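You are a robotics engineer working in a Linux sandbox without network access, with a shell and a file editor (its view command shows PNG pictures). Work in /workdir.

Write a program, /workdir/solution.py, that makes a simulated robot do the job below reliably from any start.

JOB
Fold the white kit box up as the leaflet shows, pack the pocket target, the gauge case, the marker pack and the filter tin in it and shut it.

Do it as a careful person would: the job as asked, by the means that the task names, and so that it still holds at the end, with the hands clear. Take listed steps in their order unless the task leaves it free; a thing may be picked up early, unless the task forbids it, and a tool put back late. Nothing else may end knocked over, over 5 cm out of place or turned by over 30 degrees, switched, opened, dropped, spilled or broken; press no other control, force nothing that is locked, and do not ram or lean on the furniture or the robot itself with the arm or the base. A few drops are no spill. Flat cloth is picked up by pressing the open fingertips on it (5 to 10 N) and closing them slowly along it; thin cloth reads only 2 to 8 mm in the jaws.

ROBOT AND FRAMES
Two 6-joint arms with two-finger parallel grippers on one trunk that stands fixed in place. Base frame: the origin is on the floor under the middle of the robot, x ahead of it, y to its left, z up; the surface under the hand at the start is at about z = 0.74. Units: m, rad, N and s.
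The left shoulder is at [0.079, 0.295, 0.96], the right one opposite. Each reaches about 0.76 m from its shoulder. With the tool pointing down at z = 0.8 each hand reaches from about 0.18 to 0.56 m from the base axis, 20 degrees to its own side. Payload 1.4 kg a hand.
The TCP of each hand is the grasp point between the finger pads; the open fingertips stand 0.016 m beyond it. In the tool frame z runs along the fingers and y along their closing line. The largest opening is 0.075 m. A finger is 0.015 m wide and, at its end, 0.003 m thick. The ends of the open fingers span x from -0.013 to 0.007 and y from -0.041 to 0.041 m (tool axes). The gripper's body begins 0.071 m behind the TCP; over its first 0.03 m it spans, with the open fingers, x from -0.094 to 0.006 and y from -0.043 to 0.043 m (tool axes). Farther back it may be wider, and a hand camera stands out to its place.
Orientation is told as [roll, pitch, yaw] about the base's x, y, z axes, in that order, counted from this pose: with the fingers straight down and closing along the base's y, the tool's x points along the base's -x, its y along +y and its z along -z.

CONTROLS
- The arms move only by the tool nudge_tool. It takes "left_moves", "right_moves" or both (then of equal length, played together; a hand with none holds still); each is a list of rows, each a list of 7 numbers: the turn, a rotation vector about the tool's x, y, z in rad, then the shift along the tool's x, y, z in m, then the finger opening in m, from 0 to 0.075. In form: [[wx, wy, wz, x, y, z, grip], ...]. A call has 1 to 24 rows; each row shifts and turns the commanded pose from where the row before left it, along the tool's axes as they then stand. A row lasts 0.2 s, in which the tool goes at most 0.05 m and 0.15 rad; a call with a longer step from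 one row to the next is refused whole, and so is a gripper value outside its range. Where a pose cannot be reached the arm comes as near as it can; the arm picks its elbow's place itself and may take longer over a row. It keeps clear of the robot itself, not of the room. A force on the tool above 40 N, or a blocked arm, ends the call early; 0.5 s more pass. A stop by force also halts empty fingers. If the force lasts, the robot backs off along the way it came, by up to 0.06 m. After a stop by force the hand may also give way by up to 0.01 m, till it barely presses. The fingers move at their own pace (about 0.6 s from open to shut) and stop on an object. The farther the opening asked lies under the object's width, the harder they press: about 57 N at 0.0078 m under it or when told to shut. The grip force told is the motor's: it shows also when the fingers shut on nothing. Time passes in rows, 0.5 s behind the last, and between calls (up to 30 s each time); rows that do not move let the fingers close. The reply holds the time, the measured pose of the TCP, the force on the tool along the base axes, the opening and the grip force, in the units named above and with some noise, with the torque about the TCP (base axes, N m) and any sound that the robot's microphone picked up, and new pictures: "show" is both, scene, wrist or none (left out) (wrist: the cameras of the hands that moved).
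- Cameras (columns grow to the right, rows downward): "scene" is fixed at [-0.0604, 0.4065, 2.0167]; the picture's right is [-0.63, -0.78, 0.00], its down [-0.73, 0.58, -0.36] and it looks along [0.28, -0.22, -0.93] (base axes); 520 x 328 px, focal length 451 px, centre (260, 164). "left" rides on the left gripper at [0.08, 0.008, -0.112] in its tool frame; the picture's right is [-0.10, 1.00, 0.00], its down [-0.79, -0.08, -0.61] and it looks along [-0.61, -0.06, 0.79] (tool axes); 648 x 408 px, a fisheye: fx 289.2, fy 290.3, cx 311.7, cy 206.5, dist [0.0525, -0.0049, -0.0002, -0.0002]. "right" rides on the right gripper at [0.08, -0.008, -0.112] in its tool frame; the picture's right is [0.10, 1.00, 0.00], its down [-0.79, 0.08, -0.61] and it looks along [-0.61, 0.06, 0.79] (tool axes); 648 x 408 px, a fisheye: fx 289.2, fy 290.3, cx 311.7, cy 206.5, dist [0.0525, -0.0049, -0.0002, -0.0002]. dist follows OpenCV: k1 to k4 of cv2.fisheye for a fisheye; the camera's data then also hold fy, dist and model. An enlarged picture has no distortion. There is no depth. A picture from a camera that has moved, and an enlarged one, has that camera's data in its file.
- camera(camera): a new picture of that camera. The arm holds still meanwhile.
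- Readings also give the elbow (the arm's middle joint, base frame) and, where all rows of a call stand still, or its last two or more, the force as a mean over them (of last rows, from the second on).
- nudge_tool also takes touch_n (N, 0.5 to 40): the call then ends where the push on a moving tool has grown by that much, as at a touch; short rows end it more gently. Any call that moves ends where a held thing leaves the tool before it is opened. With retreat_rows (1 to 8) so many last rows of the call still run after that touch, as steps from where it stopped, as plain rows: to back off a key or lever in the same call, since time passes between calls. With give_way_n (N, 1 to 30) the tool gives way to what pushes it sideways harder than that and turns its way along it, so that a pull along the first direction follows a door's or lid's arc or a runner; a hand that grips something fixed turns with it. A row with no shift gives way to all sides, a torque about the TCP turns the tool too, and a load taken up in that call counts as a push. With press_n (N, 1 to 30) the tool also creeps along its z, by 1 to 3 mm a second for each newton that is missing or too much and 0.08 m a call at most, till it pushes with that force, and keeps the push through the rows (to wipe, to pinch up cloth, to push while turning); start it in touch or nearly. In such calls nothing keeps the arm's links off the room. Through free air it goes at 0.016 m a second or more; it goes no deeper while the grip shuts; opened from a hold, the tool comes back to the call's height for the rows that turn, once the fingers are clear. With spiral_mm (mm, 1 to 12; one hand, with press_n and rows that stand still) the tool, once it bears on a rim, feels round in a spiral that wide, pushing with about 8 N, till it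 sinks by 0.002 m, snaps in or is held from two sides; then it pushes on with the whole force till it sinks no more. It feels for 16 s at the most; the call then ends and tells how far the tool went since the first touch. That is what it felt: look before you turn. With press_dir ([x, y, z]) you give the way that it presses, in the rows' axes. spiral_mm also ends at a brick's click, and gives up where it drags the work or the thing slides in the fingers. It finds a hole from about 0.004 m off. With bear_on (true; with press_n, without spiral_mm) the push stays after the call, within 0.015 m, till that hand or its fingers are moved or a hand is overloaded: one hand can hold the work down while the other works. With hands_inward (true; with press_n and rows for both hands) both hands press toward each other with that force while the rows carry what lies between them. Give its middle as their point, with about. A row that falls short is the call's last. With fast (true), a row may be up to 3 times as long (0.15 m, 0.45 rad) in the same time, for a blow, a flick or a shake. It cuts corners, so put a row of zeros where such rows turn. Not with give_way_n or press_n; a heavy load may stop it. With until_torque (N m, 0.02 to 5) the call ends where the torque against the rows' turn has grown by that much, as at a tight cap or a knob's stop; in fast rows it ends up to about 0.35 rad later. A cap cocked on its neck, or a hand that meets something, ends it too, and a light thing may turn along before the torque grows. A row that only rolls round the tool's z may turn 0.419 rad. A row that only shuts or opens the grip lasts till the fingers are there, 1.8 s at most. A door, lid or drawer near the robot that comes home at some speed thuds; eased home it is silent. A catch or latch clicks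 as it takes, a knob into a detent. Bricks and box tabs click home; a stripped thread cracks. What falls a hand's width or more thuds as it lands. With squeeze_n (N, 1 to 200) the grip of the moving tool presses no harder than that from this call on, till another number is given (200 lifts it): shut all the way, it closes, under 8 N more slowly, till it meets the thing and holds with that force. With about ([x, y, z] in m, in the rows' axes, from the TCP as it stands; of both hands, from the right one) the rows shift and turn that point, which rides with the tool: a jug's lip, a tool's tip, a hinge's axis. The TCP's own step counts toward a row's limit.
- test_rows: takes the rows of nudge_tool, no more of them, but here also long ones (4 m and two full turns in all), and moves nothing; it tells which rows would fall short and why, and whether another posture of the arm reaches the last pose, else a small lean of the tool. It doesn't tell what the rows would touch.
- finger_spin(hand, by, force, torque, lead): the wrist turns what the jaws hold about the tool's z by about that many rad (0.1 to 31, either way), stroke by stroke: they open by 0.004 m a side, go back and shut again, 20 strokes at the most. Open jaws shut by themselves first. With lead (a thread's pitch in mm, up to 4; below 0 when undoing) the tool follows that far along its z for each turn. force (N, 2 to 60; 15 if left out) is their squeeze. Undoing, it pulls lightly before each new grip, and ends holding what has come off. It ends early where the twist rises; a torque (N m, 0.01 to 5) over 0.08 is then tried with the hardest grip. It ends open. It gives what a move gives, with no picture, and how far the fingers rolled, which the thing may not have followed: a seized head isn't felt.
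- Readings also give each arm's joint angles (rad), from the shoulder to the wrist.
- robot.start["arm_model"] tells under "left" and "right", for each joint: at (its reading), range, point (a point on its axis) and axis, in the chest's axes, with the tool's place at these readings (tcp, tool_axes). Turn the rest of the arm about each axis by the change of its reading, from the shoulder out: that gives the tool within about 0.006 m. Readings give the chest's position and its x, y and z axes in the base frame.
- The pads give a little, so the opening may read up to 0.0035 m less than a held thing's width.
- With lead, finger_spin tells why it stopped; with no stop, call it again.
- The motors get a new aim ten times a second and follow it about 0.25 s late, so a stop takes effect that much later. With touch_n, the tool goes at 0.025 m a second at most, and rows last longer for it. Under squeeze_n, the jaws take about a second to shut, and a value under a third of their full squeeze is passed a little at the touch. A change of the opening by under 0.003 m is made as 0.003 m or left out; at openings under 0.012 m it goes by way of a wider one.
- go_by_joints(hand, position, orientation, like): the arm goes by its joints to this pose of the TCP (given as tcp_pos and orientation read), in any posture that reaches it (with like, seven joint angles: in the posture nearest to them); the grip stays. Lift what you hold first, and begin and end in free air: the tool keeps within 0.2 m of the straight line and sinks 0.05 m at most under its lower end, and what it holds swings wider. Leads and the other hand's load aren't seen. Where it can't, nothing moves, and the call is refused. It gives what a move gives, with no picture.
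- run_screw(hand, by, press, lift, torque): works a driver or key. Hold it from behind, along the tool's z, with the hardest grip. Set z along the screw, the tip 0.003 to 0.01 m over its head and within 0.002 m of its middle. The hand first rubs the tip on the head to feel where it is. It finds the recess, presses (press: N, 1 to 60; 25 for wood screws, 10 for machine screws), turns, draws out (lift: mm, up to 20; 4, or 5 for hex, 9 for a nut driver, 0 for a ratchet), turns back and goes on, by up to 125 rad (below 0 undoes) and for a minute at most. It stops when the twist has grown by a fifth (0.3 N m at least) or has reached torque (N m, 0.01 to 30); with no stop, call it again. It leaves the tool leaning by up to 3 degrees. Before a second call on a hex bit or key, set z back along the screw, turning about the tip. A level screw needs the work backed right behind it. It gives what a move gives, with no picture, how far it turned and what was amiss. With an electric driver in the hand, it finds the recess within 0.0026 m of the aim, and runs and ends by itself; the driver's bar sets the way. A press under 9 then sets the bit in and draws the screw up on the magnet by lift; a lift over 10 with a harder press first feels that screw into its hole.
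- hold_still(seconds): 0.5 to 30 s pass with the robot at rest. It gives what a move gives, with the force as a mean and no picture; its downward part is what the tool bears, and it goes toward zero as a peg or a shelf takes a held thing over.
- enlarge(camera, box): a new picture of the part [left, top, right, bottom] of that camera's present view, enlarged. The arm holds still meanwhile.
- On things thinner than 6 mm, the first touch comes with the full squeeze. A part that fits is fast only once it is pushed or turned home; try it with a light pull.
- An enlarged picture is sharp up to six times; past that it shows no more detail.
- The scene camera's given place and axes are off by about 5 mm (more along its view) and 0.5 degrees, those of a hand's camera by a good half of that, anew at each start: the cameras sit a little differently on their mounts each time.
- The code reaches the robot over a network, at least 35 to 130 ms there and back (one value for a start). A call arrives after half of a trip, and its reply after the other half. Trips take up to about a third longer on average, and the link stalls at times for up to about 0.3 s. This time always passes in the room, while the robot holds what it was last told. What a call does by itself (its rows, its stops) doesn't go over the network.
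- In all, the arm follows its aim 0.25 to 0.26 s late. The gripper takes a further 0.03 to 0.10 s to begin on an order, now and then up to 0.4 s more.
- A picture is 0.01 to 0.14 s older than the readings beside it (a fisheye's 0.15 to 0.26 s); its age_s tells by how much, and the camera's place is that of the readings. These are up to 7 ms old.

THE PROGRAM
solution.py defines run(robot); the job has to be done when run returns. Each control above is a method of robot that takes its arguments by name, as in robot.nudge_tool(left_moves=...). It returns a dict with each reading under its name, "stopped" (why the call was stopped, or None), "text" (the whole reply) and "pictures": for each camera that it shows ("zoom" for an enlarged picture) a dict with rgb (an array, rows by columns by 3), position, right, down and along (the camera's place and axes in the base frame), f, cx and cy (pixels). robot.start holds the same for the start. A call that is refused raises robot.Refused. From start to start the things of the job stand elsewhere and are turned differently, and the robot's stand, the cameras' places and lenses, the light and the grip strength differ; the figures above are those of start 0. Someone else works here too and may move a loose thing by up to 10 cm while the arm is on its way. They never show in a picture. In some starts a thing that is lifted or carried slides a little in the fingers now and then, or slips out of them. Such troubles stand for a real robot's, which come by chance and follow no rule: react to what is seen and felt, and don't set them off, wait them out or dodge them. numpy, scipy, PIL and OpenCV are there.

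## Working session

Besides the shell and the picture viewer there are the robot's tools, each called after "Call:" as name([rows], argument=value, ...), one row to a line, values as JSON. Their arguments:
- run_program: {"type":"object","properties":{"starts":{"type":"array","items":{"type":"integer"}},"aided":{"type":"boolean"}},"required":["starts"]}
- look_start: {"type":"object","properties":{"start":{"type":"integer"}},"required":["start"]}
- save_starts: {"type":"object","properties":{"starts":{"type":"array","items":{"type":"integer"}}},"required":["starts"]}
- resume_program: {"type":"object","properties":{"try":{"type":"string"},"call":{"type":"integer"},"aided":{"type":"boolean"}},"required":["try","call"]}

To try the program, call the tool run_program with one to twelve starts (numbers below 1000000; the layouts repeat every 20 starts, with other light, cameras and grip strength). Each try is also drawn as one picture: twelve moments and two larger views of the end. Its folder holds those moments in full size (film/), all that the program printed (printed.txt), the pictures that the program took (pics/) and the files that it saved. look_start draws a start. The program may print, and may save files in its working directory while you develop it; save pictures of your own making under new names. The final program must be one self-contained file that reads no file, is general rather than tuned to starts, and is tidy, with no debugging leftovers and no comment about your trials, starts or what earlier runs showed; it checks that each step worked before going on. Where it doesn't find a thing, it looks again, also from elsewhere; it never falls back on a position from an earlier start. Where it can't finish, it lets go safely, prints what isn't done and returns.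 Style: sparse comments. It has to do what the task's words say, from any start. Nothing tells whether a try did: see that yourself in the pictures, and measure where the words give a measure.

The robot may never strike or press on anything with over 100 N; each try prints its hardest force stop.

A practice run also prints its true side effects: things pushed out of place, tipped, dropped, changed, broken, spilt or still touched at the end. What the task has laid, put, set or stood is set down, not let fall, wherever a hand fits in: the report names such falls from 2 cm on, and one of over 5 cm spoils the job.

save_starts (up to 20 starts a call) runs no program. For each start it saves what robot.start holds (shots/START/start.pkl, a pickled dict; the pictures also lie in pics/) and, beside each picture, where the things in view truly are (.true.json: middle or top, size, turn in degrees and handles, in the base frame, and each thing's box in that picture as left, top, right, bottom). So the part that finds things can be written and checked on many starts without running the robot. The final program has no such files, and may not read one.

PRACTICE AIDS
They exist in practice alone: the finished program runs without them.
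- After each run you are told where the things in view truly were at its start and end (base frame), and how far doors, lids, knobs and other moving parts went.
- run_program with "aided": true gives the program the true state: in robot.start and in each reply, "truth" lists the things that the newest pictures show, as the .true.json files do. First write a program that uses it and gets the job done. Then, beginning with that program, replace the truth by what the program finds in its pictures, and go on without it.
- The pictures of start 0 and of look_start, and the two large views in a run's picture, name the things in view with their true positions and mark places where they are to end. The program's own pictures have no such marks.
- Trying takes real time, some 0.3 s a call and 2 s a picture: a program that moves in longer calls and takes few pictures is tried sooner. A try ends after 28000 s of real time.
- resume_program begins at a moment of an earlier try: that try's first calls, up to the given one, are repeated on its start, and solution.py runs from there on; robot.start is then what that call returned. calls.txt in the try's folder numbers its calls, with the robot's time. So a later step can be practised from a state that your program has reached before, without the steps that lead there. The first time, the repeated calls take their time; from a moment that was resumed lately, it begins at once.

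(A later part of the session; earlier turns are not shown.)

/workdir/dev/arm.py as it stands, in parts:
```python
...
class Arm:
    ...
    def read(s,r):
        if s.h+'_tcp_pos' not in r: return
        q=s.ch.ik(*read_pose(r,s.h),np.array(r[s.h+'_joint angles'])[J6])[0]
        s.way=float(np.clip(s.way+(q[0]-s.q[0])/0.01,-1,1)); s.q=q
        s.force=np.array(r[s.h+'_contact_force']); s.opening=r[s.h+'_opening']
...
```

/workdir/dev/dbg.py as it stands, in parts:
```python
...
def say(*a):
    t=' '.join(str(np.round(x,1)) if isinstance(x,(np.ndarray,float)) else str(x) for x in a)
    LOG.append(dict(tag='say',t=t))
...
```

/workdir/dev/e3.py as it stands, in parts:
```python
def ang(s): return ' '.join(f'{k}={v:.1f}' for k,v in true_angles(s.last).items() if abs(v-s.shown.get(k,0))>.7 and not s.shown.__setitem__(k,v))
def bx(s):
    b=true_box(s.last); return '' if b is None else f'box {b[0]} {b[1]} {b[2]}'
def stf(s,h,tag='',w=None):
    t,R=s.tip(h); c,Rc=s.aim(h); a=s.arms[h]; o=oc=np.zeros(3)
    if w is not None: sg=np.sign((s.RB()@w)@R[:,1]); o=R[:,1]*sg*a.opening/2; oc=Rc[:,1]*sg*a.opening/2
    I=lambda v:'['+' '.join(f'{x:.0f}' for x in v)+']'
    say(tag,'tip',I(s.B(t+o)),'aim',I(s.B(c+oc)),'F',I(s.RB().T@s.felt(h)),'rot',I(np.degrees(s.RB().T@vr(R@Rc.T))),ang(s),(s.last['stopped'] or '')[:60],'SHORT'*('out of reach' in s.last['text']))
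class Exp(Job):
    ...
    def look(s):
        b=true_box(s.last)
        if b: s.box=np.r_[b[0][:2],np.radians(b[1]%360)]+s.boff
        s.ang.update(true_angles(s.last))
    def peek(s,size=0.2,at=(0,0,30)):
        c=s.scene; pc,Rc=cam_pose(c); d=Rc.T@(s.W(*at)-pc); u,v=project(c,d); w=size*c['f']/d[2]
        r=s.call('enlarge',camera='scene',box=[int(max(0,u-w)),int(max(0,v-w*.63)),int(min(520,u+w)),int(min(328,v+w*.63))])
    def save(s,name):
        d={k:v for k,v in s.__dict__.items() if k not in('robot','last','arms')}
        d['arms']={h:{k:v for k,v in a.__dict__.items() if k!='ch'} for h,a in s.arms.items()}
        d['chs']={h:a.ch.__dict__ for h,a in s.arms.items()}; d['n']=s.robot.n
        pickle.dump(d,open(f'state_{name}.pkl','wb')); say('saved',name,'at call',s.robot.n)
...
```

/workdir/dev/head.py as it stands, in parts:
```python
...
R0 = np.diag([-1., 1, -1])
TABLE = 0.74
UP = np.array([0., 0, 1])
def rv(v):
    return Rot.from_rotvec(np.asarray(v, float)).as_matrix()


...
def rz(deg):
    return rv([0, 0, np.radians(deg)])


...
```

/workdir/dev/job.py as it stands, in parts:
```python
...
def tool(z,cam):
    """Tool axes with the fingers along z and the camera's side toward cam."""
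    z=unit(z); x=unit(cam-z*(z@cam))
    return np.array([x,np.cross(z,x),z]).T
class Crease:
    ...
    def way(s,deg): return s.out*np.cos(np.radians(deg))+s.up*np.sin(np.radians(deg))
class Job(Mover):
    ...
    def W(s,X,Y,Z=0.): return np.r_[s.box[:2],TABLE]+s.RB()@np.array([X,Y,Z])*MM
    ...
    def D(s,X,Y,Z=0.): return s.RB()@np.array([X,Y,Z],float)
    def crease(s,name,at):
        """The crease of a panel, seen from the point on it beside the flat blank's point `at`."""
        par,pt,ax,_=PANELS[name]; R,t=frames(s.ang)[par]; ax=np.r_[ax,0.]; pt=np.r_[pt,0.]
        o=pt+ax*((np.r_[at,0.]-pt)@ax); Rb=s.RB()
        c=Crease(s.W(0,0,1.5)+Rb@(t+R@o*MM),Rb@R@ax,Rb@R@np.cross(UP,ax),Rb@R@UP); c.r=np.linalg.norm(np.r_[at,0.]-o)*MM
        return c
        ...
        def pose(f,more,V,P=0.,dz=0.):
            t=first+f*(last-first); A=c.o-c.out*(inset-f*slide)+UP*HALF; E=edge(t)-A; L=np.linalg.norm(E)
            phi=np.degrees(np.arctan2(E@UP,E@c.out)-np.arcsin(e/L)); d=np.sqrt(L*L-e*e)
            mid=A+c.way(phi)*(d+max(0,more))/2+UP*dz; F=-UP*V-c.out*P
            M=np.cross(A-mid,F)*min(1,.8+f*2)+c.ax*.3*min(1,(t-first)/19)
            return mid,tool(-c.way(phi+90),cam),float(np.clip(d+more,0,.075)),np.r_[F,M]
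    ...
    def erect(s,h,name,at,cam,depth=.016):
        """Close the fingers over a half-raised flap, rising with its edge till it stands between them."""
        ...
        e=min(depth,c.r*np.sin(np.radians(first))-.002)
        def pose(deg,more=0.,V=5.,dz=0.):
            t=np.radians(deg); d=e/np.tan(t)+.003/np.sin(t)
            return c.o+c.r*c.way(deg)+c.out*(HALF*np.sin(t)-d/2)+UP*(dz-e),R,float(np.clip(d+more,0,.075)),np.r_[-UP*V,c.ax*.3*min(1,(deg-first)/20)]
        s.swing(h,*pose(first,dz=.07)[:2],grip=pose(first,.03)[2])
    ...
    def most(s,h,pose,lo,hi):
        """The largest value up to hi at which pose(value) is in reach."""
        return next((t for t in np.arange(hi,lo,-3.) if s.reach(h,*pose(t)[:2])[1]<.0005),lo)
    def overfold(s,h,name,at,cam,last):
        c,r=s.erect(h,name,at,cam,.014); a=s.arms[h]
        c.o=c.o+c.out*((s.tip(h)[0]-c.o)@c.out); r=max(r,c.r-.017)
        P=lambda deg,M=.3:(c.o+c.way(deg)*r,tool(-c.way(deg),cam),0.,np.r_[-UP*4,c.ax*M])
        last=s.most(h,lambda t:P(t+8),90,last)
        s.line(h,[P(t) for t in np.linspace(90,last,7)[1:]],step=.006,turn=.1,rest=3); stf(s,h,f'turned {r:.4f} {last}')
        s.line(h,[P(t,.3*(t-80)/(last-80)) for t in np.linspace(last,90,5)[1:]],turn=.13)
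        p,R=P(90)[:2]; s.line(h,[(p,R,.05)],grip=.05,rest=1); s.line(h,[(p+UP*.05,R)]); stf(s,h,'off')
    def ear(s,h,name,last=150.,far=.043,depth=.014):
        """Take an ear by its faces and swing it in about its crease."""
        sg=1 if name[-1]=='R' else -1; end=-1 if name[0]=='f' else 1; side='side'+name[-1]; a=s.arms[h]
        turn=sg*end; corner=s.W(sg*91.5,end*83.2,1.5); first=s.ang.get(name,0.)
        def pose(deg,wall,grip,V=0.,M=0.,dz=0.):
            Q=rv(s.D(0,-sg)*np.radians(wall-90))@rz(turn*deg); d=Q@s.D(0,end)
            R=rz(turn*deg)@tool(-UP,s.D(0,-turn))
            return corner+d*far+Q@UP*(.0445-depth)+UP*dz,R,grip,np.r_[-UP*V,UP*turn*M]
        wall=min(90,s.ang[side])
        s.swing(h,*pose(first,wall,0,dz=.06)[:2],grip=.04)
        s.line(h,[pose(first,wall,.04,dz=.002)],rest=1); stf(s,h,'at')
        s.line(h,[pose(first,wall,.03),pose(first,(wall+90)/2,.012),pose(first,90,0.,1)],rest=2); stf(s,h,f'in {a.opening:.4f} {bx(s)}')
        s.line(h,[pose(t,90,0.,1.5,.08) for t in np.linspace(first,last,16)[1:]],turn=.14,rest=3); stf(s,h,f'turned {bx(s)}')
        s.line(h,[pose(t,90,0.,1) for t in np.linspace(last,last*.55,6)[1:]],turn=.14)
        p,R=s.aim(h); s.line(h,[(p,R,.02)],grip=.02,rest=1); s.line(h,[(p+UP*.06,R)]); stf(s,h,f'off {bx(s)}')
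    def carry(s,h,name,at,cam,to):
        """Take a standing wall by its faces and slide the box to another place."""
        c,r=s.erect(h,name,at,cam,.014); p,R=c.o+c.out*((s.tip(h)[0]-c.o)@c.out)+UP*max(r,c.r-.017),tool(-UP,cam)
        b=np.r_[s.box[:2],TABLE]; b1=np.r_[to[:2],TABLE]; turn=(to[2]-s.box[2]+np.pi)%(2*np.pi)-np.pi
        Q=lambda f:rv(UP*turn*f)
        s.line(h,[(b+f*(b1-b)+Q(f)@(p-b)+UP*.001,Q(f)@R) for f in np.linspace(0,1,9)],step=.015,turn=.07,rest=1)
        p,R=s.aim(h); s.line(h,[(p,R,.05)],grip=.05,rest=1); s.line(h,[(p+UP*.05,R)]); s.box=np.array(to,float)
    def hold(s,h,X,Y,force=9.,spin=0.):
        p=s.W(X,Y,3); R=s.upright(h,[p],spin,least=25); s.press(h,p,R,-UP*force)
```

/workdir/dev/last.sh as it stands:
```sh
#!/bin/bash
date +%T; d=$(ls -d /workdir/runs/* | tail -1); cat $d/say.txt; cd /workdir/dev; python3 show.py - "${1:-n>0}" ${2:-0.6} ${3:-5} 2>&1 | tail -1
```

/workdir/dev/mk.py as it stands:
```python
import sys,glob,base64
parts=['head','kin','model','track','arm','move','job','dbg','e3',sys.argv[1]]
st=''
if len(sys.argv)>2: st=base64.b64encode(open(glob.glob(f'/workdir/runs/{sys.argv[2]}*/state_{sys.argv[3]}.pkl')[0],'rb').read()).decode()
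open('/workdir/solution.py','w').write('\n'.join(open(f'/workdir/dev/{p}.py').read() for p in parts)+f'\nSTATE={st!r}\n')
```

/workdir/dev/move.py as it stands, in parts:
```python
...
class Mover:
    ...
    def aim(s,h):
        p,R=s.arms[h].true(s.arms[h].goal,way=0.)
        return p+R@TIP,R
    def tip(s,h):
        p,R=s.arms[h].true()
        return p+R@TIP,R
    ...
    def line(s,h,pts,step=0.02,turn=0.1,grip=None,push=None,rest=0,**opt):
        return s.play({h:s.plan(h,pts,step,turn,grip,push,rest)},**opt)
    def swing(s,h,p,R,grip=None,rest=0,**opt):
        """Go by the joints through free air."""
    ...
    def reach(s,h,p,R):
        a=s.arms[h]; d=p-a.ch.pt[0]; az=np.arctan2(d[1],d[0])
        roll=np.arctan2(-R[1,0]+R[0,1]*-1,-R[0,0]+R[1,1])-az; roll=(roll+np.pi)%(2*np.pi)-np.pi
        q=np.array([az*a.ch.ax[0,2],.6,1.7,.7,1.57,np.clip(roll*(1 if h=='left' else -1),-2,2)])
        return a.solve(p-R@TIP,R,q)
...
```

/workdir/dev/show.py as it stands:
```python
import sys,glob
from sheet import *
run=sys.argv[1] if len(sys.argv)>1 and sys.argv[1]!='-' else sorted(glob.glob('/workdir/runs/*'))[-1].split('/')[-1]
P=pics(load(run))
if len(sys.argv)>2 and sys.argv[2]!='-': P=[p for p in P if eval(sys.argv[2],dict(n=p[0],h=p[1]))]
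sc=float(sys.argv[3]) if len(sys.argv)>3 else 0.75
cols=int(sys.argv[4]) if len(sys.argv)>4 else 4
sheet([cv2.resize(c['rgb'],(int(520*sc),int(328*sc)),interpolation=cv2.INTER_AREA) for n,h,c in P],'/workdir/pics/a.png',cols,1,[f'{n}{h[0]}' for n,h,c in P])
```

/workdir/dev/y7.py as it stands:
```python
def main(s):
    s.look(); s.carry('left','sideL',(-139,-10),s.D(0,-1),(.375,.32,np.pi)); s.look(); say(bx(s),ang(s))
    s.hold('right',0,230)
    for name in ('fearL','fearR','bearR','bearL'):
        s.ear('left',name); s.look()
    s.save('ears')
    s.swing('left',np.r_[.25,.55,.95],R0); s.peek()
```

Call:
resume_program(try="040_start13", call=85, aided=true)

```text
start 13: the program ran to its end; ended at 226 s after 26 calls; force stops 0; side effects: none; picture: runs/042_start13/film.png
truly, at the start (base frame, m): white kit box middle [0.402, 0.173, 0.741], turned 176.0 degrees; pocket target middle [0.343, -0.234, 0.752], turned -90.0 degrees; white kit box inside top [0.402, 0.171, 0.743], turned 176.0 degrees; gauge case middle [0.343, -0.31, 0.754], turned -90.0 degrees; marker pack middle [0.447, -0.234, 0.753], turned -90.0 degrees; filter tin middle [0.447, -0.31, 0.753], turned -90.0 degrees; kit goods tray middle [0.395, -0.272, 0.746], turned -90.0 degrees; white kit box lid flap middle [0.377, -0.144, 0.741], turned to 0.0 degrees (shut 90.0, open 0.0); white kit box right back ear middle [0.278, 0.072, 0.741], turned to 0.0 degrees (shut 90.0, open 0.0); white kit box right lid wing middle [0.28, -0.038, 0.741], turned to 0.0 degrees (shut 90.0, open 0.0); white kit box right side middle [0.287, 0.182, 0.741], turned to 0.0 degrees (shut 90.0, open 0.0); white kit box back wall middle [0.393, 0.062, 0.741], turned to -0.0 degrees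 (shut 90.0, open 0.0); white kit box lid middle [0.385, -0.043, 0.741], turned to 0.0 degrees (shut 90.0, open 0.0); white kit box left lid wing middle [0.49, -0.054, 0.741], turned to 0.0 degrees (shut 90.0, open 0.0); white kit box right front ear middle [0.296, 0.294, 0.741], turned to -0.0 degrees (shut 90.0, open 0.0); white kit box left back ear middle [0.509, 0.054, 0.741], turned to 0.0 degrees (shut 90.0, open 0.0)
truly, at the end (base frame, m): white kit box middle [0.376, 0.321, 0.742], turned 180.0 degrees; pocket target middle [0.343, -0.234, 0.752], turned -90.0 degrees; white kit box inside top [0.376, 0.319, 0.743], turned 180.0 degrees; gauge case middle [0.343, -0.31, 0.754], turned -90.0 degrees; marker pack middle [0.447, -0.234, 0.753], turned -90.0 degrees; filter tin middle [0.447, -0.31, 0.753], turned -90.0 degrees; white kit box lid middle [0.376, 0.105, 0.741], turned to 0.1 degrees (shut 90.0, open 0.0); white kit box lid flap middle [0.376, 0.004, 0.742], turned to 0.1 degrees (shut 90.0, open 0.0); white kit box right back ear middle [0.273, 0.211, 0.763], turned to 0.2 degrees (shut 90.0, open 0.0); white kit box right lid wing middle [0.27, 0.102, 0.742], turned to 0.4 degrees (shut 90.0, open 0.0); white kit box left lid wing middle [0.481, 0.101, 0.742], turned to 0.1 degrees (shut 90.0, open 0.0); white kit box back wall middle [0.376, 0.21, 0.742], turned to -0.1 degrees (shut 90.0, open 0.0); white kit box right side middle [0.273, 0.321, 0.763], turned to 61.0 degrees (shut 90.0, open 0.0); white kit box left back ear middle [0.474, 0.211, 0.765], turned to -1.2 degrees (shut 90.0, open 0.0); white kit box right front ear middle [0.298, 0.41, 0.776], turned to 78.8 degrees (shut 90.0, open 0.0); white kit box left side middle [0.474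, 0.321, 0.765], turned to 74.9 degrees (shut 90.0, open 0.0)
truly, parts that move: white kit box lid flap turns from 90 (shut) to 0 (open) degrees: 0 at the start, 0 to 0.1 on the way, 0.1 at the end; white kit box right back ear turns from 90 (shut) to 0 (open) degrees: 0 at the start, 0 to 0.2 on the way, 0.2 at the end; white kit box right lid wing turns from 90 (shut) to 0 (open) degrees: 0 at the start, 0 to 0.4 on the way, 0.4 at the end; white kit box right side turns from 90 (shut) to 0 (open) degrees: 0 at the start, 0 to 89.9 on the way, 61 at the end; white kit box back wall turns from 90 (shut) to 0 (open) degrees: -0 at the start, -1.8 to 0.4 on the way, -0.1 at the end; white kit box lid turns from 90 (shut) to 0 (open) degrees: 0 at the start, 0 to 1.4 on the way, 0.1 at the end; white kit box left lid wing turns from 90 (shut) to 0 (open) degrees: 0 at the start, 0 to 0.1 on the way, 0.1 at the end; white kit box right front ear turns from 90 (shut) to 0 (open) degrees: -0 at the start, -0 to 150.2 on the way, 78.8 at the end
```

```bash
cd /workdir/dev && ./last.sh
```

```text
02:12:10
at tip [-103 -9 36] aim [-102 -10 36] F [-0 -0 -3] rot [-0 -0 -0]   
in 0.0044 tip [-91 -11 12] aim [-102 -10 33] F [0 0 -3] rot [-0 -3 0] sideL=84.2  
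up 0.0021 tip [-91 -10 21] aim [-92 -10 35] F [0 0 -0] rot [0 -0 0] sideL=87.4 back=-0.8  
box [0.374, 0.32, 0.742] -180.0 0 sideL=74.8 back=-0.1
at tip [-102 -127 34] aim [-100 -126 33] F [-0 -0 -3] rot [-0 -0 -0]   
in 0.0021 box [0.375, 0.321, 0.742] -180.0 0 tip [-94 -127 30] aim [-92 -126 32] F [0 0 -1] rot [-1 0 -0] sideL=90.1  
turned box [0.375, 0.321, 0.742] -180.0 0 tip [-72 -48 30] aim [-70 -46 32] F [0 0 -2] rot [-0 0 0] fearL=149.6  
off box [0.375, 0.321, 0.742] -180.0 0 tip [-48 -88 92] aim [-49 -89 92] F [-0 0 0] rot [-0 -0 -0] fearL=78.3 sideL=75.0  
at tip [106 -128 31] aim [106 -126 30] F [-0 0 -1] rot [-0 -0 -0]   
in 0.0021 box [0.376, 0.321, 0.742] 180.0 0 tip [91 -128 33] aim [91 -126 32] F [-0 0 -3] rot [-0 0 0] sideR=89.2  
turned box [0.376, 0.321, 0.742] 180.0 0 tip [68 -43 34] aim [70 -46 32] F [-0 -1 -5] rot [1 0 0] fearR=150.2 lid=1.4 back=-1.8  
off box [0.376, 0.321, 0.742] 180.0 0 tip [48 -87 93] aim [49 -89 92] F [0 -0 -2] rot [0 -0 -0] lid=0.1 fearR=78.8 back=-0.1 sideR=61.0  
opt); s.resync(h)
    ~~~~~~^^^^^^^^^^^^^^^^^^^^^^^^^^^^^^^
  File "solution.py", line 325, in play
    if early and 'touch_n' not in opt: raise Fault(r['stopped'] or [t for t in r['text'].split('\n') if 'out of reach' in t][0])
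                                       ^^^^^^^^^^^^^^^^^^^^^^^^^^^^^^^^^^^^^^^^^^^^^^^^^^^^^^^^^^^^^^^^^^^^^^^^^^^^^^^^^^^^^^^^^
<run_path>.Fault: stopped in row 13 (right hand): the arm was blocked (hand on something outside); the commanded pose is now the measured one

ValueError: max() iterable argument is empty
```

View /workdir/runs/042_start13/film.png

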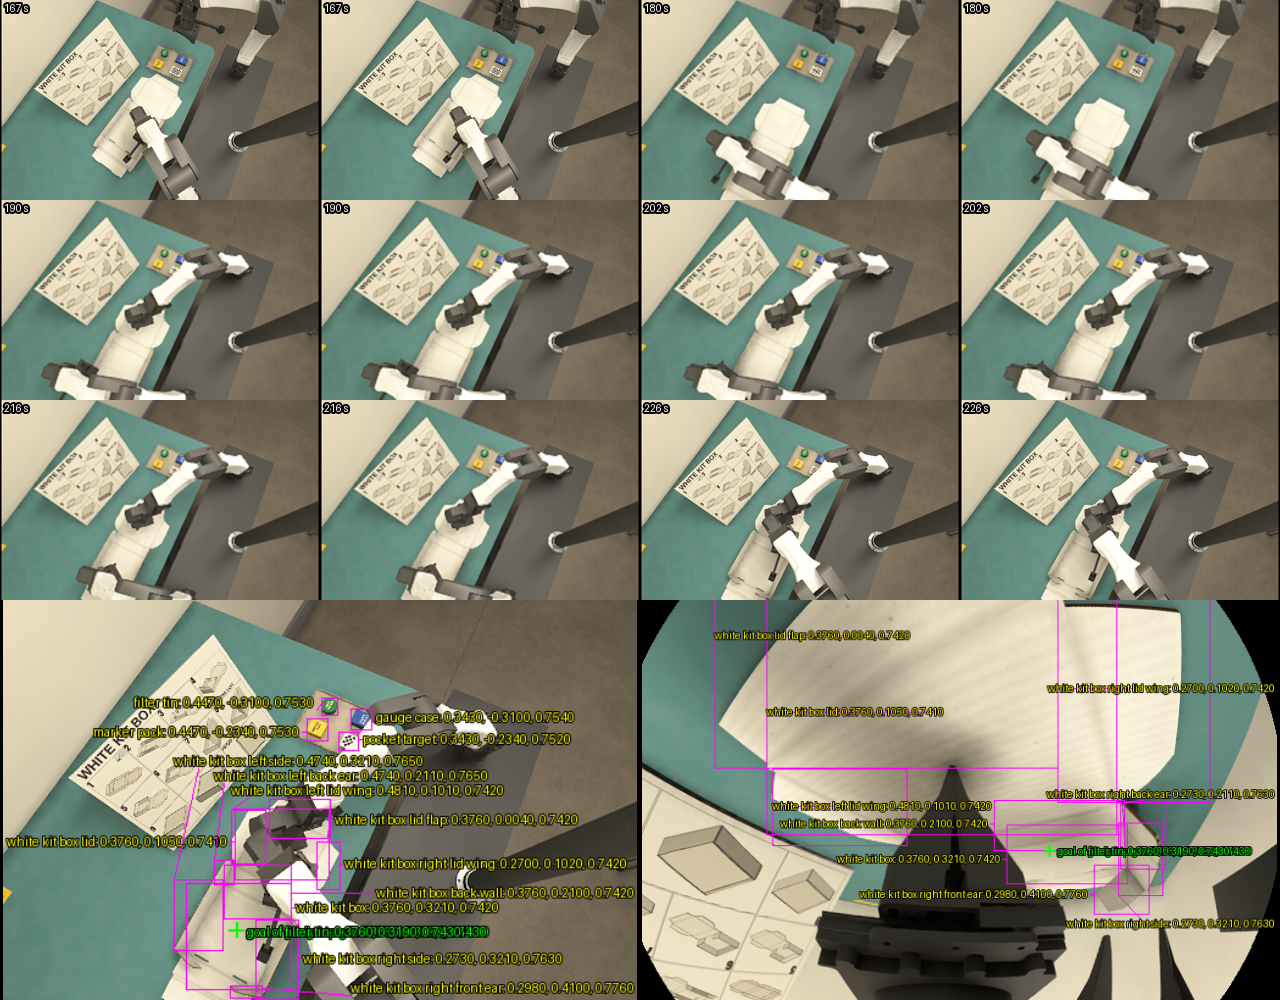

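```bash
cd /workdir/dev && python3 - <<'E'
s=open('job.py').read()
s=s.replace("""        def pose(deg,more=0.,V=5.,dz=0.):
            t=np.radians(deg); d=e/np.tan(t)+.003/np.sin(t)
""","""        def pose(deg,more=0.,V=5.,dz=0.):
            t=np.radians(deg); d=e/np.tan(t)+.003/np.sin(t); V*=np.clip((65-first)/30,.1,1)
""").replace("c.ax*.3*min(1,(deg-first)/20)]","c.ax*.3*min(1,(deg-first)/max(20,first))]")
open('job.py','w').write(s)
E
sed -i "s/s.hold('right',0,230)/s.hold('right',0,316)/" y7.py; python3 mk.py y7 040 sides
```

```text
(no output)
```

Call:
resume_program(try="040_start13", call=85, aided=true)

```text
start 13: the program ran to its end; ended at 215 s after 21 calls; force stops 0; side effects: kit box flap is still touched; picture: runs/043_start13/film.png
truly, at the start (base frame, m): white kit box middle [0.402, 0.173, 0.741], turned 176.0 degrees; pocket target middle [0.343, -0.234, 0.752], turned -90.0 degrees; white kit box inside top [0.402, 0.171, 0.743], turned 176.0 degrees; gauge case middle [0.343, -0.31, 0.754], turned -90.0 degrees; marker pack middle [0.447, -0.234, 0.753], turned -90.0 degrees; filter tin middle [0.447, -0.31, 0.753], turned -90.0 degrees; kit goods tray middle [0.395, -0.272, 0.746], turned -90.0 degrees; white kit box lid flap middle [0.377, -0.144, 0.741], turned to 0.0 degrees (shut 90.0, open 0.0); white kit box right back ear middle [0.278, 0.072, 0.741], turned to 0.0 degrees (shut 90.0, open 0.0); white kit box right lid wing middle [0.28, -0.038, 0.741], turned to 0.0 degrees (shut 90.0, open 0.0); white kit box right side middle [0.287, 0.182, 0.741], turned to 0.0 degrees (shut 90.0, open 0.0); white kit box back wall middle [0.393, 0.062, 0.741], turned to -0.0 degrees (shut 90.0, open 0.0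); white kit box lid middle [0.385, -0.043, 0.741], turned to 0.0 degrees (shut 90.0, open 0.0); white kit box left lid wing middle [0.49, -0.054, 0.741], turned to 0.0 degrees (shut 90.0, open 0.0); white kit box right front ear middle [0.296, 0.294, 0.741], turned to -0.0 degrees (shut 90.0, open 0.0); white kit box left back ear middle [0.509, 0.054, 0.741], turned to 0.0 degrees (shut 90.0, open 0.0)
truly, at the end (base frame, m): white kit box middle [0.432, 0.308, 0.741], turned 170.0 degrees; white kit box inside top [0.432, 0.306, 0.743], turned 170.0 degrees; gauge case middle [0.343, -0.31, 0.754], turned -90.0 degrees; marker pack middle [0.447, -0.234, 0.753], turned -90.0 degrees; filter tin middle [0.447, -0.31, 0.753], turned -90.0 degrees; white kit box lid flap middle [0.378, -0.005, 0.741], turned to -0.0 degrees (shut 90.0, open 0.0); white kit box right front ear middle [0.345, 0.437, 0.76], turned to -1.5 degrees (shut 90.0, open 0.0); white kit box right side middle [0.327, 0.326, 0.76], turned to 51.7 degrees (shut 90.0, open 0.0); white kit box lid middle [0.395, 0.095, 0.742], turned to -0.0 degrees (shut 90.0, open 0.0); white kit box front wall middle [0.451, 0.417, 0.742], turned to 0.6 degrees (shut 90.0, open 0.0); white kit box wall top middle [0.455, 0.444, 0.742], turned to 1.2 degrees (shut 90.0, open 0.0); white kit box inner wall middle [0.46, 0.47, 0.746], turned to 7.5 degrees (shut 90.0, open 0.0); white kit box right lid wing middle [0.291, 0.109, 0.742], turned to 0.3 degrees (shut 90.0, open 0.0); white kit box left lid wing middle [0.499, 0.074, 0.742], turned to 0.1 degrees (shut 90.0, open 0.0); white kit box left front ear middle [0.516, 0.384, 0.772], turned to 78.1 degrees (shut 90.0, open 0.0); white kit box right back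 ear middle [0.308, 0.217, 0.76], turned to 0.2 degrees (shut 90.0, open 0.0)
truly, parts that move: white kit box lid flap turns from 90 (shut) to 0 (open) degrees: 0 at the start, -0.1 to 2.7 on the way, -0 at the end; white kit box right back ear turns from 90 (shut) to 0 (open) degrees: 0 at the start, 0 to 0.2 on the way, 0.2 at the end; white kit box right lid wing turns from 90 (shut) to 0 (open) degrees: 0 at the start, 0 to 0.3 on the way, 0.3 at the end; white kit box right side turns from 90 (shut) to 0 (open) degrees: 0 at the start, 0 to 89.7 on the way, 51.7 at the end; white kit box back wall turns from 90 (shut) to 0 (open) degrees: -0 at the start, -0.7 to -0 on the way, -0.2 at the end; white kit box lid turns from 90 (shut) to 0 (open) degrees: 0 at the start, -2 to 0.2 on the way, -0 at the end; white kit box left lid wing turns from 90 (shut) to 0 (open) degrees: 0 at the start, 0 to 0.1 on the way, 0.1 at the end; white kit box right front ear turns from 90 (shut) to 0 (open) degrees: -0 at the start, -1.5 to 0.3 on the way, -1.5 at the end
```

```bash
cd /workdir/dev && ./last.sh "n>0" 1.0 1 | tail -14
```

```text
at tip [-101 -127 33] aim [-100 -126 33] F [-0 0 -2] rot [-0 -0 -0]   
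in 0.0021 box [0.378, 0.322, 0.743] 180.0 1 tip [-95 -128 31] aim [-92 -126 32] F [0 0 -2] rot [-1 0 -0] flap=0.9 front=1.2 sideL=90.1  
turned box [0.378, 0.322, 0.742] 180.0 0 tip [-71 -46 32] aim [-70 -46 32] F [0 0 -4] rot [1 0 0] flap=-0.1 fearL=149.6 sideL=91.7  
off box [0.378, 0.322, 0.742] 180.0 0 tip [-47 -89 92] aim [-49 -89 92] F [-0 0 1] rot [-0 -0 -0] fearL=78.3 sideL=75.0  
at tip [106 -128 31] aim [106 -126 30] F [-0 0 -0] rot [-0 -0 -0]   
in 0.0021 box [0.377, 0.322, 0.746] 180.0 3 tip [93 -128 32] aim [91 -126 32] F [-0 0 -1] rot [-0 -0 0] flap=2.7 top=1.0 front=2.4 lid=-2.0 sideR=89.7  
st)},**opt)
           ~~~~~~^^^^^^^^^^^^^^^^^^^^^^^^^^^^^^^^^^^^^^^^^^^^^^^^^^
  File "solution.py", line 325, in play
    if early and 'touch_n' not in opt: raise Fault(r['stopped'] or [t for t in r['text'].split('\n') if 'out of reach' in t][0])
                                       ^^^^^^^^^^^^^^^^^^^^^^^^^^^^^^^^^^^^^^^^^^^^^^^^^^^^^^^^^^^^^^^^^^^^^^^^^^^^^^^^^^^^^^^^^
<run_path>.Fault: stopped in row 20 (left hand): the held thing left the tool; the commanded pose is now the measured one

ValueError: max() iterable argument is empty
```

```bash
cd /workdir/dev && python3 - <<'E'
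s=open('job.py').read()
i=s.index('    def ear('); j=s.index('    def carry(')
s=s[:i]+'''    def ear(s,h,name,last=150.,far=.039,depth=.014,stand=86.):
        """Take an ear by its faces and swing it in about its crease."""
        sg=1 if name[-1]=='R' else -1; end=-1 if name[0]=='f' else 1; side='side'+name[-1]; a=s.arms[h]
        turn=sg*end; corner=s.W(sg*91.5,end*83.2,1.5); first=s.ang.get(name,0.)
        def pose(deg,wall,grip,M=0.,dz=0.):
            lean=lambda t:rv(s.D(0,-sg)*np.radians(t-90))@rz(turn*deg); Q=lean(wall); R=lean(stand)@tool(-UP,s.D(0,-turn))
            top=corner+Q@(s.D(0,end)*far+UP*.0456); foot=top-Q@UP*depth/np.sin(np.radians(wall+90-stand))
            mid=(top+R[:,2]*depth+foot)/2
            return mid+UP*dz,R,grip,np.r_[0,0,0,UP*turn*M]
        wall=min(stand,s.ang[side])
        s.swing(h,*pose(first,wall,0,dz=.06)[:2],grip=.04)
        s.line(h,[pose(first,wall,.04)],rest=1); stf(s,h,'at')
        s.line(h,[pose(first,wall,.02),pose(first,(wall+stand)/2,.008,dz=.001),pose(first,stand,0.,dz=.002)],rest=2); stf(s,h,f'in {a.opening:.4f} {bx(s)}')
        s.line(h,[pose(t,stand,0.,.08,.002) for t in np.linspace(first,last,16)[1:]],turn=.14,rest=3); stf(s,h,f'turned {bx(s)}')
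        s.line(h,[pose(t,stand,0.,dz=.002) for t in np.linspace(last,last*.55,6)[1:]],turn=.14)
        p,R=s.aim(h); s.line(h,[(p,R,.03)],grip=.03,rest=1); s.line(h,[(p+UP*.06,R)]); stf(s,h,f'off {bx(s)}')
'''+s[j:]
open('job.py','w').write(s)
E
python3 mk.py y7 040 sides
```

```text
(no output)
```

Call:
resume_program(try="040_start13", call=85, aided=true)

```text
start 13: the program ran to its end; ended at 216 s after 21 calls; force stops 0; side effects: kit box flap is still touched; picture: runs/044_start13/film.png
truly, at the start (base frame, m): white kit box middle [0.402, 0.173, 0.741], turned 176.0 degrees; pocket target middle [0.343, -0.234, 0.752], turned -90.0 degrees; white kit box inside top [0.402, 0.171, 0.743], turned 176.0 degrees; gauge case middle [0.343, -0.31, 0.754], turned -90.0 degrees; marker pack middle [0.447, -0.234, 0.753], turned -90.0 degrees; filter tin middle [0.447, -0.31, 0.753], turned -90.0 degrees; kit goods tray middle [0.395, -0.272, 0.746], turned -90.0 degrees; white kit box lid flap middle [0.377, -0.144, 0.741], turned to 0.0 degrees (shut 90.0, open 0.0); white kit box right back ear middle [0.278, 0.072, 0.741], turned to 0.0 degrees (shut 90.0, open 0.0); white kit box right lid wing middle [0.28, -0.038, 0.741], turned to 0.0 degrees (shut 90.0, open 0.0); white kit box right side middle [0.287, 0.182, 0.741], turned to 0.0 degrees (shut 90.0, open 0.0); white kit box back wall middle [0.393, 0.062, 0.741], turned to -0.0 degrees (shut 90.0, open 0.0); white kit box lid middle [0.385, -0.043, 0.741], turned to 0.0 degrees (shut 90.0, open 0.0); white kit box left lid wing middle [0.49, -0.054, 0.741], turned to 0.0 degrees (shut 90.0, open 0.0); white kit box right front ear middle [0.296, 0.294, 0.741],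 turned to -0.0 degrees (shut 90.0, open 0.0); white kit box left back ear middle [0.509, 0.054, 0.741], turned to 0.0 degrees (shut 90.0, open 0.0)
truly, at the end (base frame, m): white kit box middle [0.451, 0.309, 0.742], turned 167.0 degrees; white kit box inside top [0.45, 0.307, 0.743], turned 167.0 degrees; gauge case middle [0.343, -0.31, 0.754], turned -90.0 degrees; marker pack middle [0.447, -0.234, 0.753], turned -90.0 degrees; filter tin middle [0.447, -0.31, 0.753], turned -90.0 degrees; white kit box lid flap middle [0.377, 0.0, 0.742], turned to -0.0 degrees (shut 90.0, open 0.0); white kit box right front ear middle [0.375, 0.443, 0.762], turned to -1.4 degrees (shut 90.0, open 0.0); white kit box right side middle [0.35, 0.333, 0.763], turned to 59.5 degrees (shut 90.0, open 0.0); white kit box lid middle [0.4, 0.099, 0.742], turned to 0.1 degrees (shut 90.0, open 0.0); white kit box right lid wing middle [0.297, 0.12, 0.742], turned to 0.2 degrees (shut 90.0, open 0.0); white kit box left lid wing middle [0.502, 0.071, 0.742], turned to 0.2 degrees (shut 90.0, open 0.0); white kit box front wall middle [0.477, 0.417, 0.742], turned to -0.7 degrees (shut 90.0, open 0.0); white kit box wall top middle [0.483, 0.443, 0.742], turned to -0.6 degrees (shut 90.0, open 0.0); white kit box inner wall middle [0.489, 0.469, 0.744], turned to 7.5 degrees (shut 90.0, open 0.0); white kit box right back ear middle [0.325, 0.226, 0.762], turned to 1.4 degrees (shut 90.0, open 0.0); white kit box left front ear middle [0.54, 0.379, 0.773], turned to 77.9 degrees (shut 90.0, open 0.0)
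truly, parts that move: white kit box lid flap turns from 90 (shut) to 0 (open) degrees: 0 at the start, -0.1 to 2.8 on the way, -0 at the end; white kit box right back ear turns from 90 (shut) to 0 (open) degrees: 0 at the start, 0 to 1.4 on the way, 1.4 at the end; white kit box right lid wing turns from 90 (shut) to 0 (open) degrees: 0 at the start, 0 to 0.2 on the way, 0.2 at the end; white kit box right side turns from 90 (shut) to 0 (open) degrees: 0 at the start, 0 to 84.9 on the way, 59.5 at the end; white kit box back wall turns from 90 (shut) to 0 (open) degrees: -0 at the start, -0.6 to 0.1 on the way, -0.2 at the end; white kit box lid turns from 90 (shut) to 0 (open) degrees: 0 at the start, -1.6 to 0.2 on the way, 0.1 at the end; white kit box left lid wing turns from 90 (shut) to 0 (open) degrees: 0 at the start, 0 to 0.2 on the way, 0.2 at the end; white kit box right front ear turns from 90 (shut) to 0 (open) degrees: -0 at the start, -3.5 to -0 on the way, -1.4 at the end
```

```bash
cd /workdir/dev && ./last.sh "n>0" 1.0 1 | tail -19 | cut -c1-170
```

```text
at tip [-104 -9 37] aim [-102 -10 36] F [-0 -0 -2] rot [-0 0 -0]   
in 0.0052 tip [-99 -10 32] aim [-102 -10 33] F [-1 -0 -3] rot [-1 -1 0] sideL=81.1  
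up 0.0021 tip [-94 -10 34] aim [-92 -10 35] F [-0 -0 -1] rot [-0 0 -0] sideL=90.0  
box [0.376, 0.323, 0.742] 180.0 0 sideL=74.8
resync right [-4.2  3.2  0.3] [0.2 0.7 0. ]
at tip [-102 -123 32] aim [-102 -122 31] F [-0 -0 -2] rot [-0 -0 -0]   
in 0.0021 box [0.378, 0.323, 0.744] 180.0 1 tip [-98 -123 34] aim [-94 -122 35] F [0 0 -1] rot [-0 0 -0] flap=0.9 front=1.1 sideL=86.2  
turned box [0.378, 0.323, 0.743] 180.0 1 tip [-76 -49 36] aim [-74 -49 36] F [-0 0 -0] rot [-0 0 -0] flap=-0.0 fearL=149.3  
off box [0.377, 0.323, 0.742] 180.0 0 tip [-53 -87 98] aim [-55 -88 98] F [-0 -0 1] rot [0 -0 -0] fearL=78.2 sideL=75.0  
at tip [109 -123 28] aim [109 -122 28] F [-0 0 -1] rot [-0 0 -0]   
in 0.0026 box [0.378, 0.323, 0.747] 180.0 2 tip [95 -124 34] aim [94 -122 35] F [0 0 1] rot [-0 -0 2] flap=2.8 fearR=-3.5 front=2.8 lid=-1.6 sideR=84.9  
st)},**opt)
           ~~~~~~^^^^^^^^^^^^^^^^^^^^^^^^^^^^^^^^^^^^^^^^^^^^^^^^^^
  File "solution.py", line 325, in play
    if early and 'touch_n' not in opt: raise Fault(r['stopped'] or [t for t in r['text'].split('\n') if 'out of reach' in t][0])
                                       ^^^^^^^^^^^^^^^^^^^^^^^^^^^^^^^^^^^^^^^^^^^^^^^^^^^^^^^^^^^^^^^^^^^^^^^^^^^^^^^^^^^^^^^^^
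<run_path>.Fault: stopped in row 20 (left hand): the held thing left the tool; the commanded pose is now the measured one

ValueError: max() iterable argument is empty
```

```bash
cd /workdir/dev && python3 - <<'E'
s=open('job.py').read()
s=s.replace("depth=.014,stand=86.):","depth=.014):")
s=s.replace("""        wall=min(stand,s.ang[side])
""","""        wall=min(86,s.ang[side])
        for stand in np.linspace(wall,90,8):
            if s.reach(h,*pose(first,wall,0,dz=.06)[:2])[1]<.0005: break
""")
s=s.replace("s.line(h,[(p+UP*.06,R)]); stf(s,h,f'off {bx(s)}')","s.line(h,[(p-R[:,2]*.05,R)]); stf(s,h,f'off {bx(s)}')")
s=s.replace("""            mid=(top+R[:,2]*depth+foot)/2
            return mid+UP*dz,R""","""            mid=(top+R[:,2]*depth+foot)/2
            return mid-R[:,2]*dz,R""").replace("(wall+stand)/2,.008,dz=.001),pose(first,stand,0.,dz=.002)","(wall+stand)/2,.008),pose(first,stand,0.,dz=.001)").replace("0.,.08,.002)","0.,.08,.001)").replace("pose(t,stand,0.,dz=.002)","pose(t,stand,0.,dz=.001)")
open('job.py','w').write(s)
E
python3 mk.py y7 040 sides
```

```text
(no output)
```

Call:
resume_program(try="040_start13", call=85, aided=true)

```text
start 13: the program ran to its end; ended at 215 s after 21 calls; force stops 0; side effects: kit box flap is still touched; kit box right front ear is still touched; picture: runs/045_start13/film.png
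truly, at the start (base frame, m): white kit box middle [0.402, 0.173, 0.741], turned 176.0 degrees; pocket target middle [0.343, -0.234, 0.752], turned -90.0 degrees; white kit box inside top [0.402, 0.171, 0.743], turned 176.0 degrees; gauge case middle [0.343, -0.31, 0.754], turned -90.0 degrees; marker pack middle [0.447, -0.234, 0.753], turned -90.0 degrees; filter tin middle [0.447, -0.31, 0.753], turned -90.0 degrees; kit goods tray middle [0.395, -0.272, 0.746], turned -90.0 degrees; white kit box lid flap middle [0.377, -0.144, 0.741], turned to 0.0 degrees (shut 90.0, open 0.0); white kit box right back ear middle [0.278, 0.072, 0.741], turned to 0.0 degrees (shut 90.0, open 0.0); white kit box right lid wing middle [0.28, -0.038, 0.741], turned to 0.0 degrees (shut 90.0, open 0.0); white kit box right side middle [0.287, 0.182, 0.741], turned to 0.0 degrees (shut 90.0, open 0.0); white kit box back wall middle [0.393, 0.062, 0.741], turned to -0.0 degrees (shut 90.0, open 0.0); white kit box lid middle [0.385, -0.043, 0.741], turned to 0.0 degrees (shut 90.0, open 0.0); white kit box left lid wing middle [0.49, -0.054, 0.741], turned to 0.0 degrees (shut 90.0, open 0.0); white kit box right front ear middle [0.296, 0.294, 0.741], turned to -0.0 degrees (shut 90.0, open 0.0); white kit box left back ear middle [0.509, 0.054, 0.741], turned to 0.0 degrees (shut 90.0, open 0.0)
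truly, at the end (base frame, m): white kit box middle [0.377, 0.322, 0.744], turned 180.0 degrees; white kit box inside top [0.377, 0.321, 0.746], turned 180.0 degrees; gauge case middle [0.343, -0.31, 0.754], turned -90.0 degrees; marker pack middle [0.447, -0.234, 0.753], turned -90.0 degrees; filter tin middle [0.447, -0.31, 0.753], turned -90.0 degrees; white kit box lid flap middle [0.377, 0.005, 0.741], turned to 0.8 degrees (shut 90.0, open 0.0); white kit box right front ear middle [0.292, 0.425, 0.775], turned to 48.8 degrees (shut 90.0, open 0.0); white kit box front wall middle [0.377, 0.433, 0.744], turned to 0.5 degrees (shut 90.0, open 0.0); white kit box wall top middle [0.377, 0.461, 0.744], turned to -0.7 degrees (shut 90.0, open 0.0); white kit box lid middle [0.377, 0.106, 0.743], turned to -0.1 degrees (shut 90.0, open 0.0); white kit box inner wall middle [0.377, 0.487, 0.747], turned to 7.3 degrees (shut 90.0, open 0.0); white kit box right side middle [0.273, 0.323, 0.765], turned to 60.1 degrees (shut 90.0, open 0.0); white kit box right lid wing middle [0.271, 0.103, 0.743], turned to 0.2 degrees (shut 90.0, open 0.0); white kit box left lid wing middle [0.482, 0.103, 0.743], turned to 0.1 degrees (shut 90.0, open 0.0); white kit box left front ear middle [0.447, 0.412, 0.774], turned to 78.2 degrees (shut 90.0, open 0.0); white kit box back wall middle [0.377, 0.212, 0.744], turned to -1.2 degrees (shut 90.0, open 0.0)
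truly, parts that move: white kit box lid flap turns from 90 (shut) to 0 (open) degrees: 0 at the start, -0.1 to 0.8 on the way, 0.8 at the end; white kit box right back ear turns from 90 (shut) to 0 (open) degrees: 0 at the start, 0 to 0.2 on the way, 0.2 at the end; white kit box right lid wing turns from 90 (shut) to 0 (open) degrees: 0 at the start, 0 to 0.2 on the way, 0.2 at the end; white kit box right side turns from 90 (shut) to 0 (open) degrees: 0 at the start, 0 to 61.3 on the way, 60.1 at the end; white kit box back wall turns from 90 (shut) to 0 (open) degrees: -0 at the start, -1.2 to -0 on the way, -1.2 at the end; white kit box lid turns from 90 (shut) to 0 (open) degrees: 0 at the start, -0.1 to 0.2 on the way, -0.1 at the end; white kit box left lid wing turns from 90 (shut) to 0 (open) degrees: 0 at the start, 0 to 0.1 on the way, 0.1 at the end; white kit box right front ear turns from 90 (shut) to 0 (open) degrees: -0 at the start, -0 to 48.8 on the way, 48.8 at the end
```

```bash
cd /workdir/dev && ./last.sh "n>0" 1.0 1 | tail -19 | cut -c1-170
```

```text
02:17:59
at tip [-103 -10 37] aim [-102 -10 36] F [-0 0 -1] rot [-0 0 -0]   
in 0.0052 tip [-100 -10 32] aim [-102 -10 33] F [-0 -0 -3] rot [-1 -1 0] sideL=80.1  
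up 0.0021 tip [-95 -10 34] aim [-92 -10 35] F [-0 -0 -3] rot [-0 0 0] sideL=89.8  
box [0.376, 0.323, 0.742] -180.0 0 sideL=74.8
resync right [-4.6  3.1 -0.2] [ 0.1  0.6 -0.1]
at tip [-103 -121 33] aim [-101 -122 32] F [0 -0 -1] rot [-0 0 -0]   
in 0.0021 box [0.376, 0.323, 0.742] -180.0 0 tip [-100 -121 35] aim [-99 -122 33] F [0 -0 -2] rot [-0 -0 -0] fearL=-2.0 sideL=76.2  
turned box [0.376, 0.323, 0.742] -180.0 1 tip [-80 -51 40] aim [-80 -49 38] F [0 1 -2] rot [-0 0 0] fearL=149.2 sideL=77.7  
off box [0.376, 0.323, 0.742] -180.0 0 tip [-70 -88 91] aim [-72 -88 91] F [-1 -0 2] rot [0 -0 0] fearL=78.2 sideL=75.0  
at tip [105 -122 29] aim [107 -122 29] F [2 -0 2] rot [0 0 0]   
in 0.0021 box [0.377, 0.323, 0.743] 180.0 0 tip [107 -123 29] aim [107 -122 30] F [1 -0 2] rot [-0 -0 0]   
^^^^^^^^^^^^^^^^^^^^^^^^^^^^^^^^^^^^^^^^
  File "solution.py", line 325, in play
    if early and 'touch_n' not in opt: raise Fault(r['stopped'] or [t for t in r['text'].split('\n') if 'out of reach' in t][0])
                                       ^^^^^^^^^^^^^^^^^^^^^^^^^^^^^^^^^^^^^^^^^^^^^^^^^^^^^^^^^^^^^^^^^^^^^^^^^^^^^^^^^^^^^^^^^
<run_path>.Fault: left hand out of reach, approached as far as the arm can: row 11 (row 11: the arm would meet the robot's body; short by 0.004 m and 0.087 rad)

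ValueError: max() iterable argument is empty
```

```bash
cd /workdir/dev && python3 - <<'E'
s=open('job.py').read()
i=s.index('    def overfold('); j=s.index('    def ear(')
s=s[:i]+'''    def take(s,h,name,at,cam):
        c,r=s.erect(h,name,at,cam,.014); d=(s.tip(h)[0]-c.o)@c.out
        s.box[:2]+=c.out[:2]*d; s.ang[name]=90.
        return max(r,c.r-.017)
    def slide(s,h,to):
        p,R=s.aim(h); b=np.r_[s.box[:2],TABLE]; b1=np.r_[to[:2],TABLE]; turn=(to[2]-s.box[2]+np.pi)%(2*np.pi)-np.pi
        Q=lambda f:rv(UP*turn*f); M=s.arms[h].push[3:]*.7
        s.line(h,[(b+f*(b1-b)+Q(f)@(p-b),Q(f)@R,0.,np.r_[0,0,0,Q(f)@M]) for f in np.linspace(0,1,9)[1:]],step=.02,turn=.07,rest=1)
        s.box=np.array(to,float)
    def let_go(s,h):
        p,R=s.aim(h); s.line(h,[(p,R,.05)],grip=.05,rest=1); s.line(h,[(p+UP*.05,R)]); stf(s,h,'off')
    def overfold(s,h,name,at,cam,r,last):
        c=s.crease(name,at)
        P=lambda deg,M=.3:(c.o+c.way(deg)*r,tool(-c.way(deg),cam),0.,np.r_[-UP*3,c.ax*M])
        last=s.most(h,lambda t:P(t+6),90,last)
        s.line(h,[P(t) for t in np.linspace(90,last,7)[1:]],step=.006,turn=.1,rest=3); stf(s,h,f'turned {r:.4f} {last}')
        s.line(h,[P(t,.3*(t-80)/(last-80)) for t in np.linspace(last,90,5)[1:]],turn=.13)
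'''+s[j:]
i=s.index('    def carry('); j=s.index('    def hold(')
s=s[:i]+s[j:]
open('job.py','w').write(s)
E
cat > y7.py <<'E'
def main(s):
    s.look(); h='left'; g=('sideR',(139,-10))
    r=s.take(h,*g,s.D(0,-1)); s.slide(h,(.357,.55,np.pi)); s.look(); say(bx(s))
    s.overfold(h,*g,s.D(0,-1),r,150); s.slide(h,(.385,.32,np.pi)); s.let_go(h); s.look(); say(bx(s))
    s.hold('right',0,316)
    for name in ('fearL','fearR','bearR','bearL'):
        s.ear('left',name); s.look()
    s.save('ears')
    s.swing('left',np.r_[.25,.55,.95],R0); s.peek()
E
python3 mk.py y7 040 sides
```

```text
(no output)
```

Call:
resume_program(try="040_start13", call=85, aided=true)

```text
start 13: the program ran to its end; ended at 175 s after 4 calls; force stops 0; side effects: kit box right side is still touched; picture: runs/046_start13/film.png
truly, at the start (base frame, m): white kit box middle [0.402, 0.173, 0.741], turned 176.0 degrees; pocket target middle [0.343, -0.234, 0.752], turned -90.0 degrees; white kit box inside top [0.402, 0.171, 0.743], turned 176.0 degrees; gauge case middle [0.343, -0.31, 0.754], turned -90.0 degrees; marker pack middle [0.447, -0.234, 0.753], turned -90.0 degrees; filter tin middle [0.447, -0.31, 0.753], turned -90.0 degrees; kit goods tray middle [0.395, -0.272, 0.746], turned -90.0 degrees; white kit box lid flap middle [0.377, -0.144, 0.741], turned to 0.0 degrees (shut 90.0, open 0.0); white kit box right back ear middle [0.278, 0.072, 0.741], turned to 0.0 degrees (shut 90.0, open 0.0); white kit box right lid wing middle [0.28, -0.038, 0.741], turned to 0.0 degrees (shut 90.0, open 0.0); white kit box right side middle [0.287, 0.182, 0.741], turned to 0.0 degrees (shut 90.0, open 0.0); white kit box back wall middle [0.393, 0.062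, 0.741], turned to -0.0 degrees (shut 90.0, open 0.0); white kit box lid middle [0.385, -0.043, 0.741], turned to 0.0 degrees (shut 90.0, open 0.0); white kit box left lid wing middle [0.49, -0.054, 0.741], turned to 0.0 degrees (shut 90.0, open 0.0); white kit box right front ear middle [0.296, 0.294, 0.741], turned to -0.0 degrees (shut 90.0, open 0.0); white kit box left back ear middle [0.509, 0.054, 0.741], turned to 0.0 degrees (shut 90.0, open 0.0)
truly, at the end (base frame, m): white kit box middle [0.404, 0.159, 0.742], turned 171.0 degrees; pocket target middle [0.343, -0.234, 0.752], turned -90.0 degrees; white kit box inside top [0.404, 0.157, 0.743], turned 171.0 degrees; gauge case middle [0.343, -0.31, 0.754], turned -90.0 degrees; marker pack middle [0.447, -0.234, 0.753], turned -90.0 degrees; filter tin middle [0.447, -0.31, 0.753], turned -90.0 degrees; white kit box right side middle [0.314, 0.172, 0.766], turned to 89.9 degrees (shut 90.0, open 0.0); white kit box right front ear middle [0.331, 0.284, 0.766], turned to 0.0 degrees (shut 90.0, open 0.0); white kit box right back ear middle [0.297, 0.063, 0.765], turned to 0.2 degrees (shut 90.0, open 0.0); white kit box front wall middle [0.421, 0.268, 0.742], turned to 0.4 degrees (shut 90.0, open 0.0); white kit box back wall middle [0.388, 0.049, 0.742], turned to 0.1 degrees (shut 90.0, open 0.0); white kit box wall top middle [0.425, 0.295, 0.742], turned to -0.8 degrees (shut 90.0, open 0.0); white kit box inner wall middle [0.429, 0.322, 0.745], turned to 7.2 degrees (shut 90.0, open 0.0); white kit box left side middle [0.501, 0.144, 0.765], turned to 74.1 degrees (shut 90.0, open 0.0); white kit box left front ear middle [0.519, 0.255, 0.765], turned to -0.9 degrees (shut 90.0, open 0.0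); white kit box left back ear middle [0.485, 0.035, 0.764], turned to -1.3 degrees (shut 90.0, open 0.0)
truly, parts that move: white kit box lid flap turns from 90 (shut) to 0 (open) degrees: 0 at the start, 0 to 0 on the way, 0 at the end; white kit box right back ear turns from 90 (shut) to 0 (open) degrees: 0 at the start, 0 to 0.2 on the way, 0.2 at the end; white kit box right lid wing turns from 90 (shut) to 0 (open) degrees: 0 at the start, 0 to 0.2 on the way, 0.2 at the end; white kit box right side turns from 90 (shut) to 0 (open) degrees: 0 at the start, 0 to 89.9 on the way, 89.9 at the end; white kit box back wall turns from 90 (shut) to 0 (open) degrees: -0 at the start, -0.1 to 0.1 on the way, 0.1 at the end; white kit box lid turns from 90 (shut) to 0 (open) degrees: 0 at the start, 0 to 0 on the way, 0 at the end; white kit box left lid wing turns from 90 (shut) to 0 (open) degrees: 0 at the start, 0 to 0 on the way, 0 at the end; white kit box right front ear turns from 90 (shut) to 0 (open) degrees: -0 at the start, -0 to -0 on the way, 0 at the end
```

```bash
cd /workdir/dev && ./last.sh "n>0" 1.0 1 | grep -v '^at' | cut -c1-170
```

```text
02:19:08
in 0.0099 tip [110 -11 30] aim [110 -10 29] F [-0 0 -1] rot [-0 0 0] sideR=62.4  
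up 0.0021 tip [95 -13 35] aim [92 -10 35] F [0 1 -0] rot [-1 -0 -0] sideR=89.9 sideL=74.1  
^^^^^^^^^^^^^^^^^^^^^^^^^^^^^^^^
  File "solution.py", line 342, in line
    return s.play({h:s.plan(h,pts,step,turn,grip,push,rest)},**opt)
                     ~~~~~~^^^^^^^^^^^^^^^^^^^^^^^^^^^^^^^^
  File "solution.py", line 338, in plan
    if e>0.002: raise Fault(f'the {h} hand cannot reach {np.round(pts[-1][0],3)} ({e:.3f})')
                ^^^^^^^^^^^^^^^^^^^^^^^^^^^^^^^^^^^^^^^^^^^^^^^^^^^^^^^^^^^^^^^^^^^^^^^^^^^^
<run_path>.Fault: the left hand cannot reach [0.269 0.56  0.775] (0.067)

ValueError: max() iterable argument is empty
```

```bash
cd /workdir/dev && sed -i "s/s.D(0,-1)/s.D(0,1)/g; s/(139,-10)/(139,-20)/" y7.py && python3 mk.py y7 040 sides
```

```text
(no output)
```

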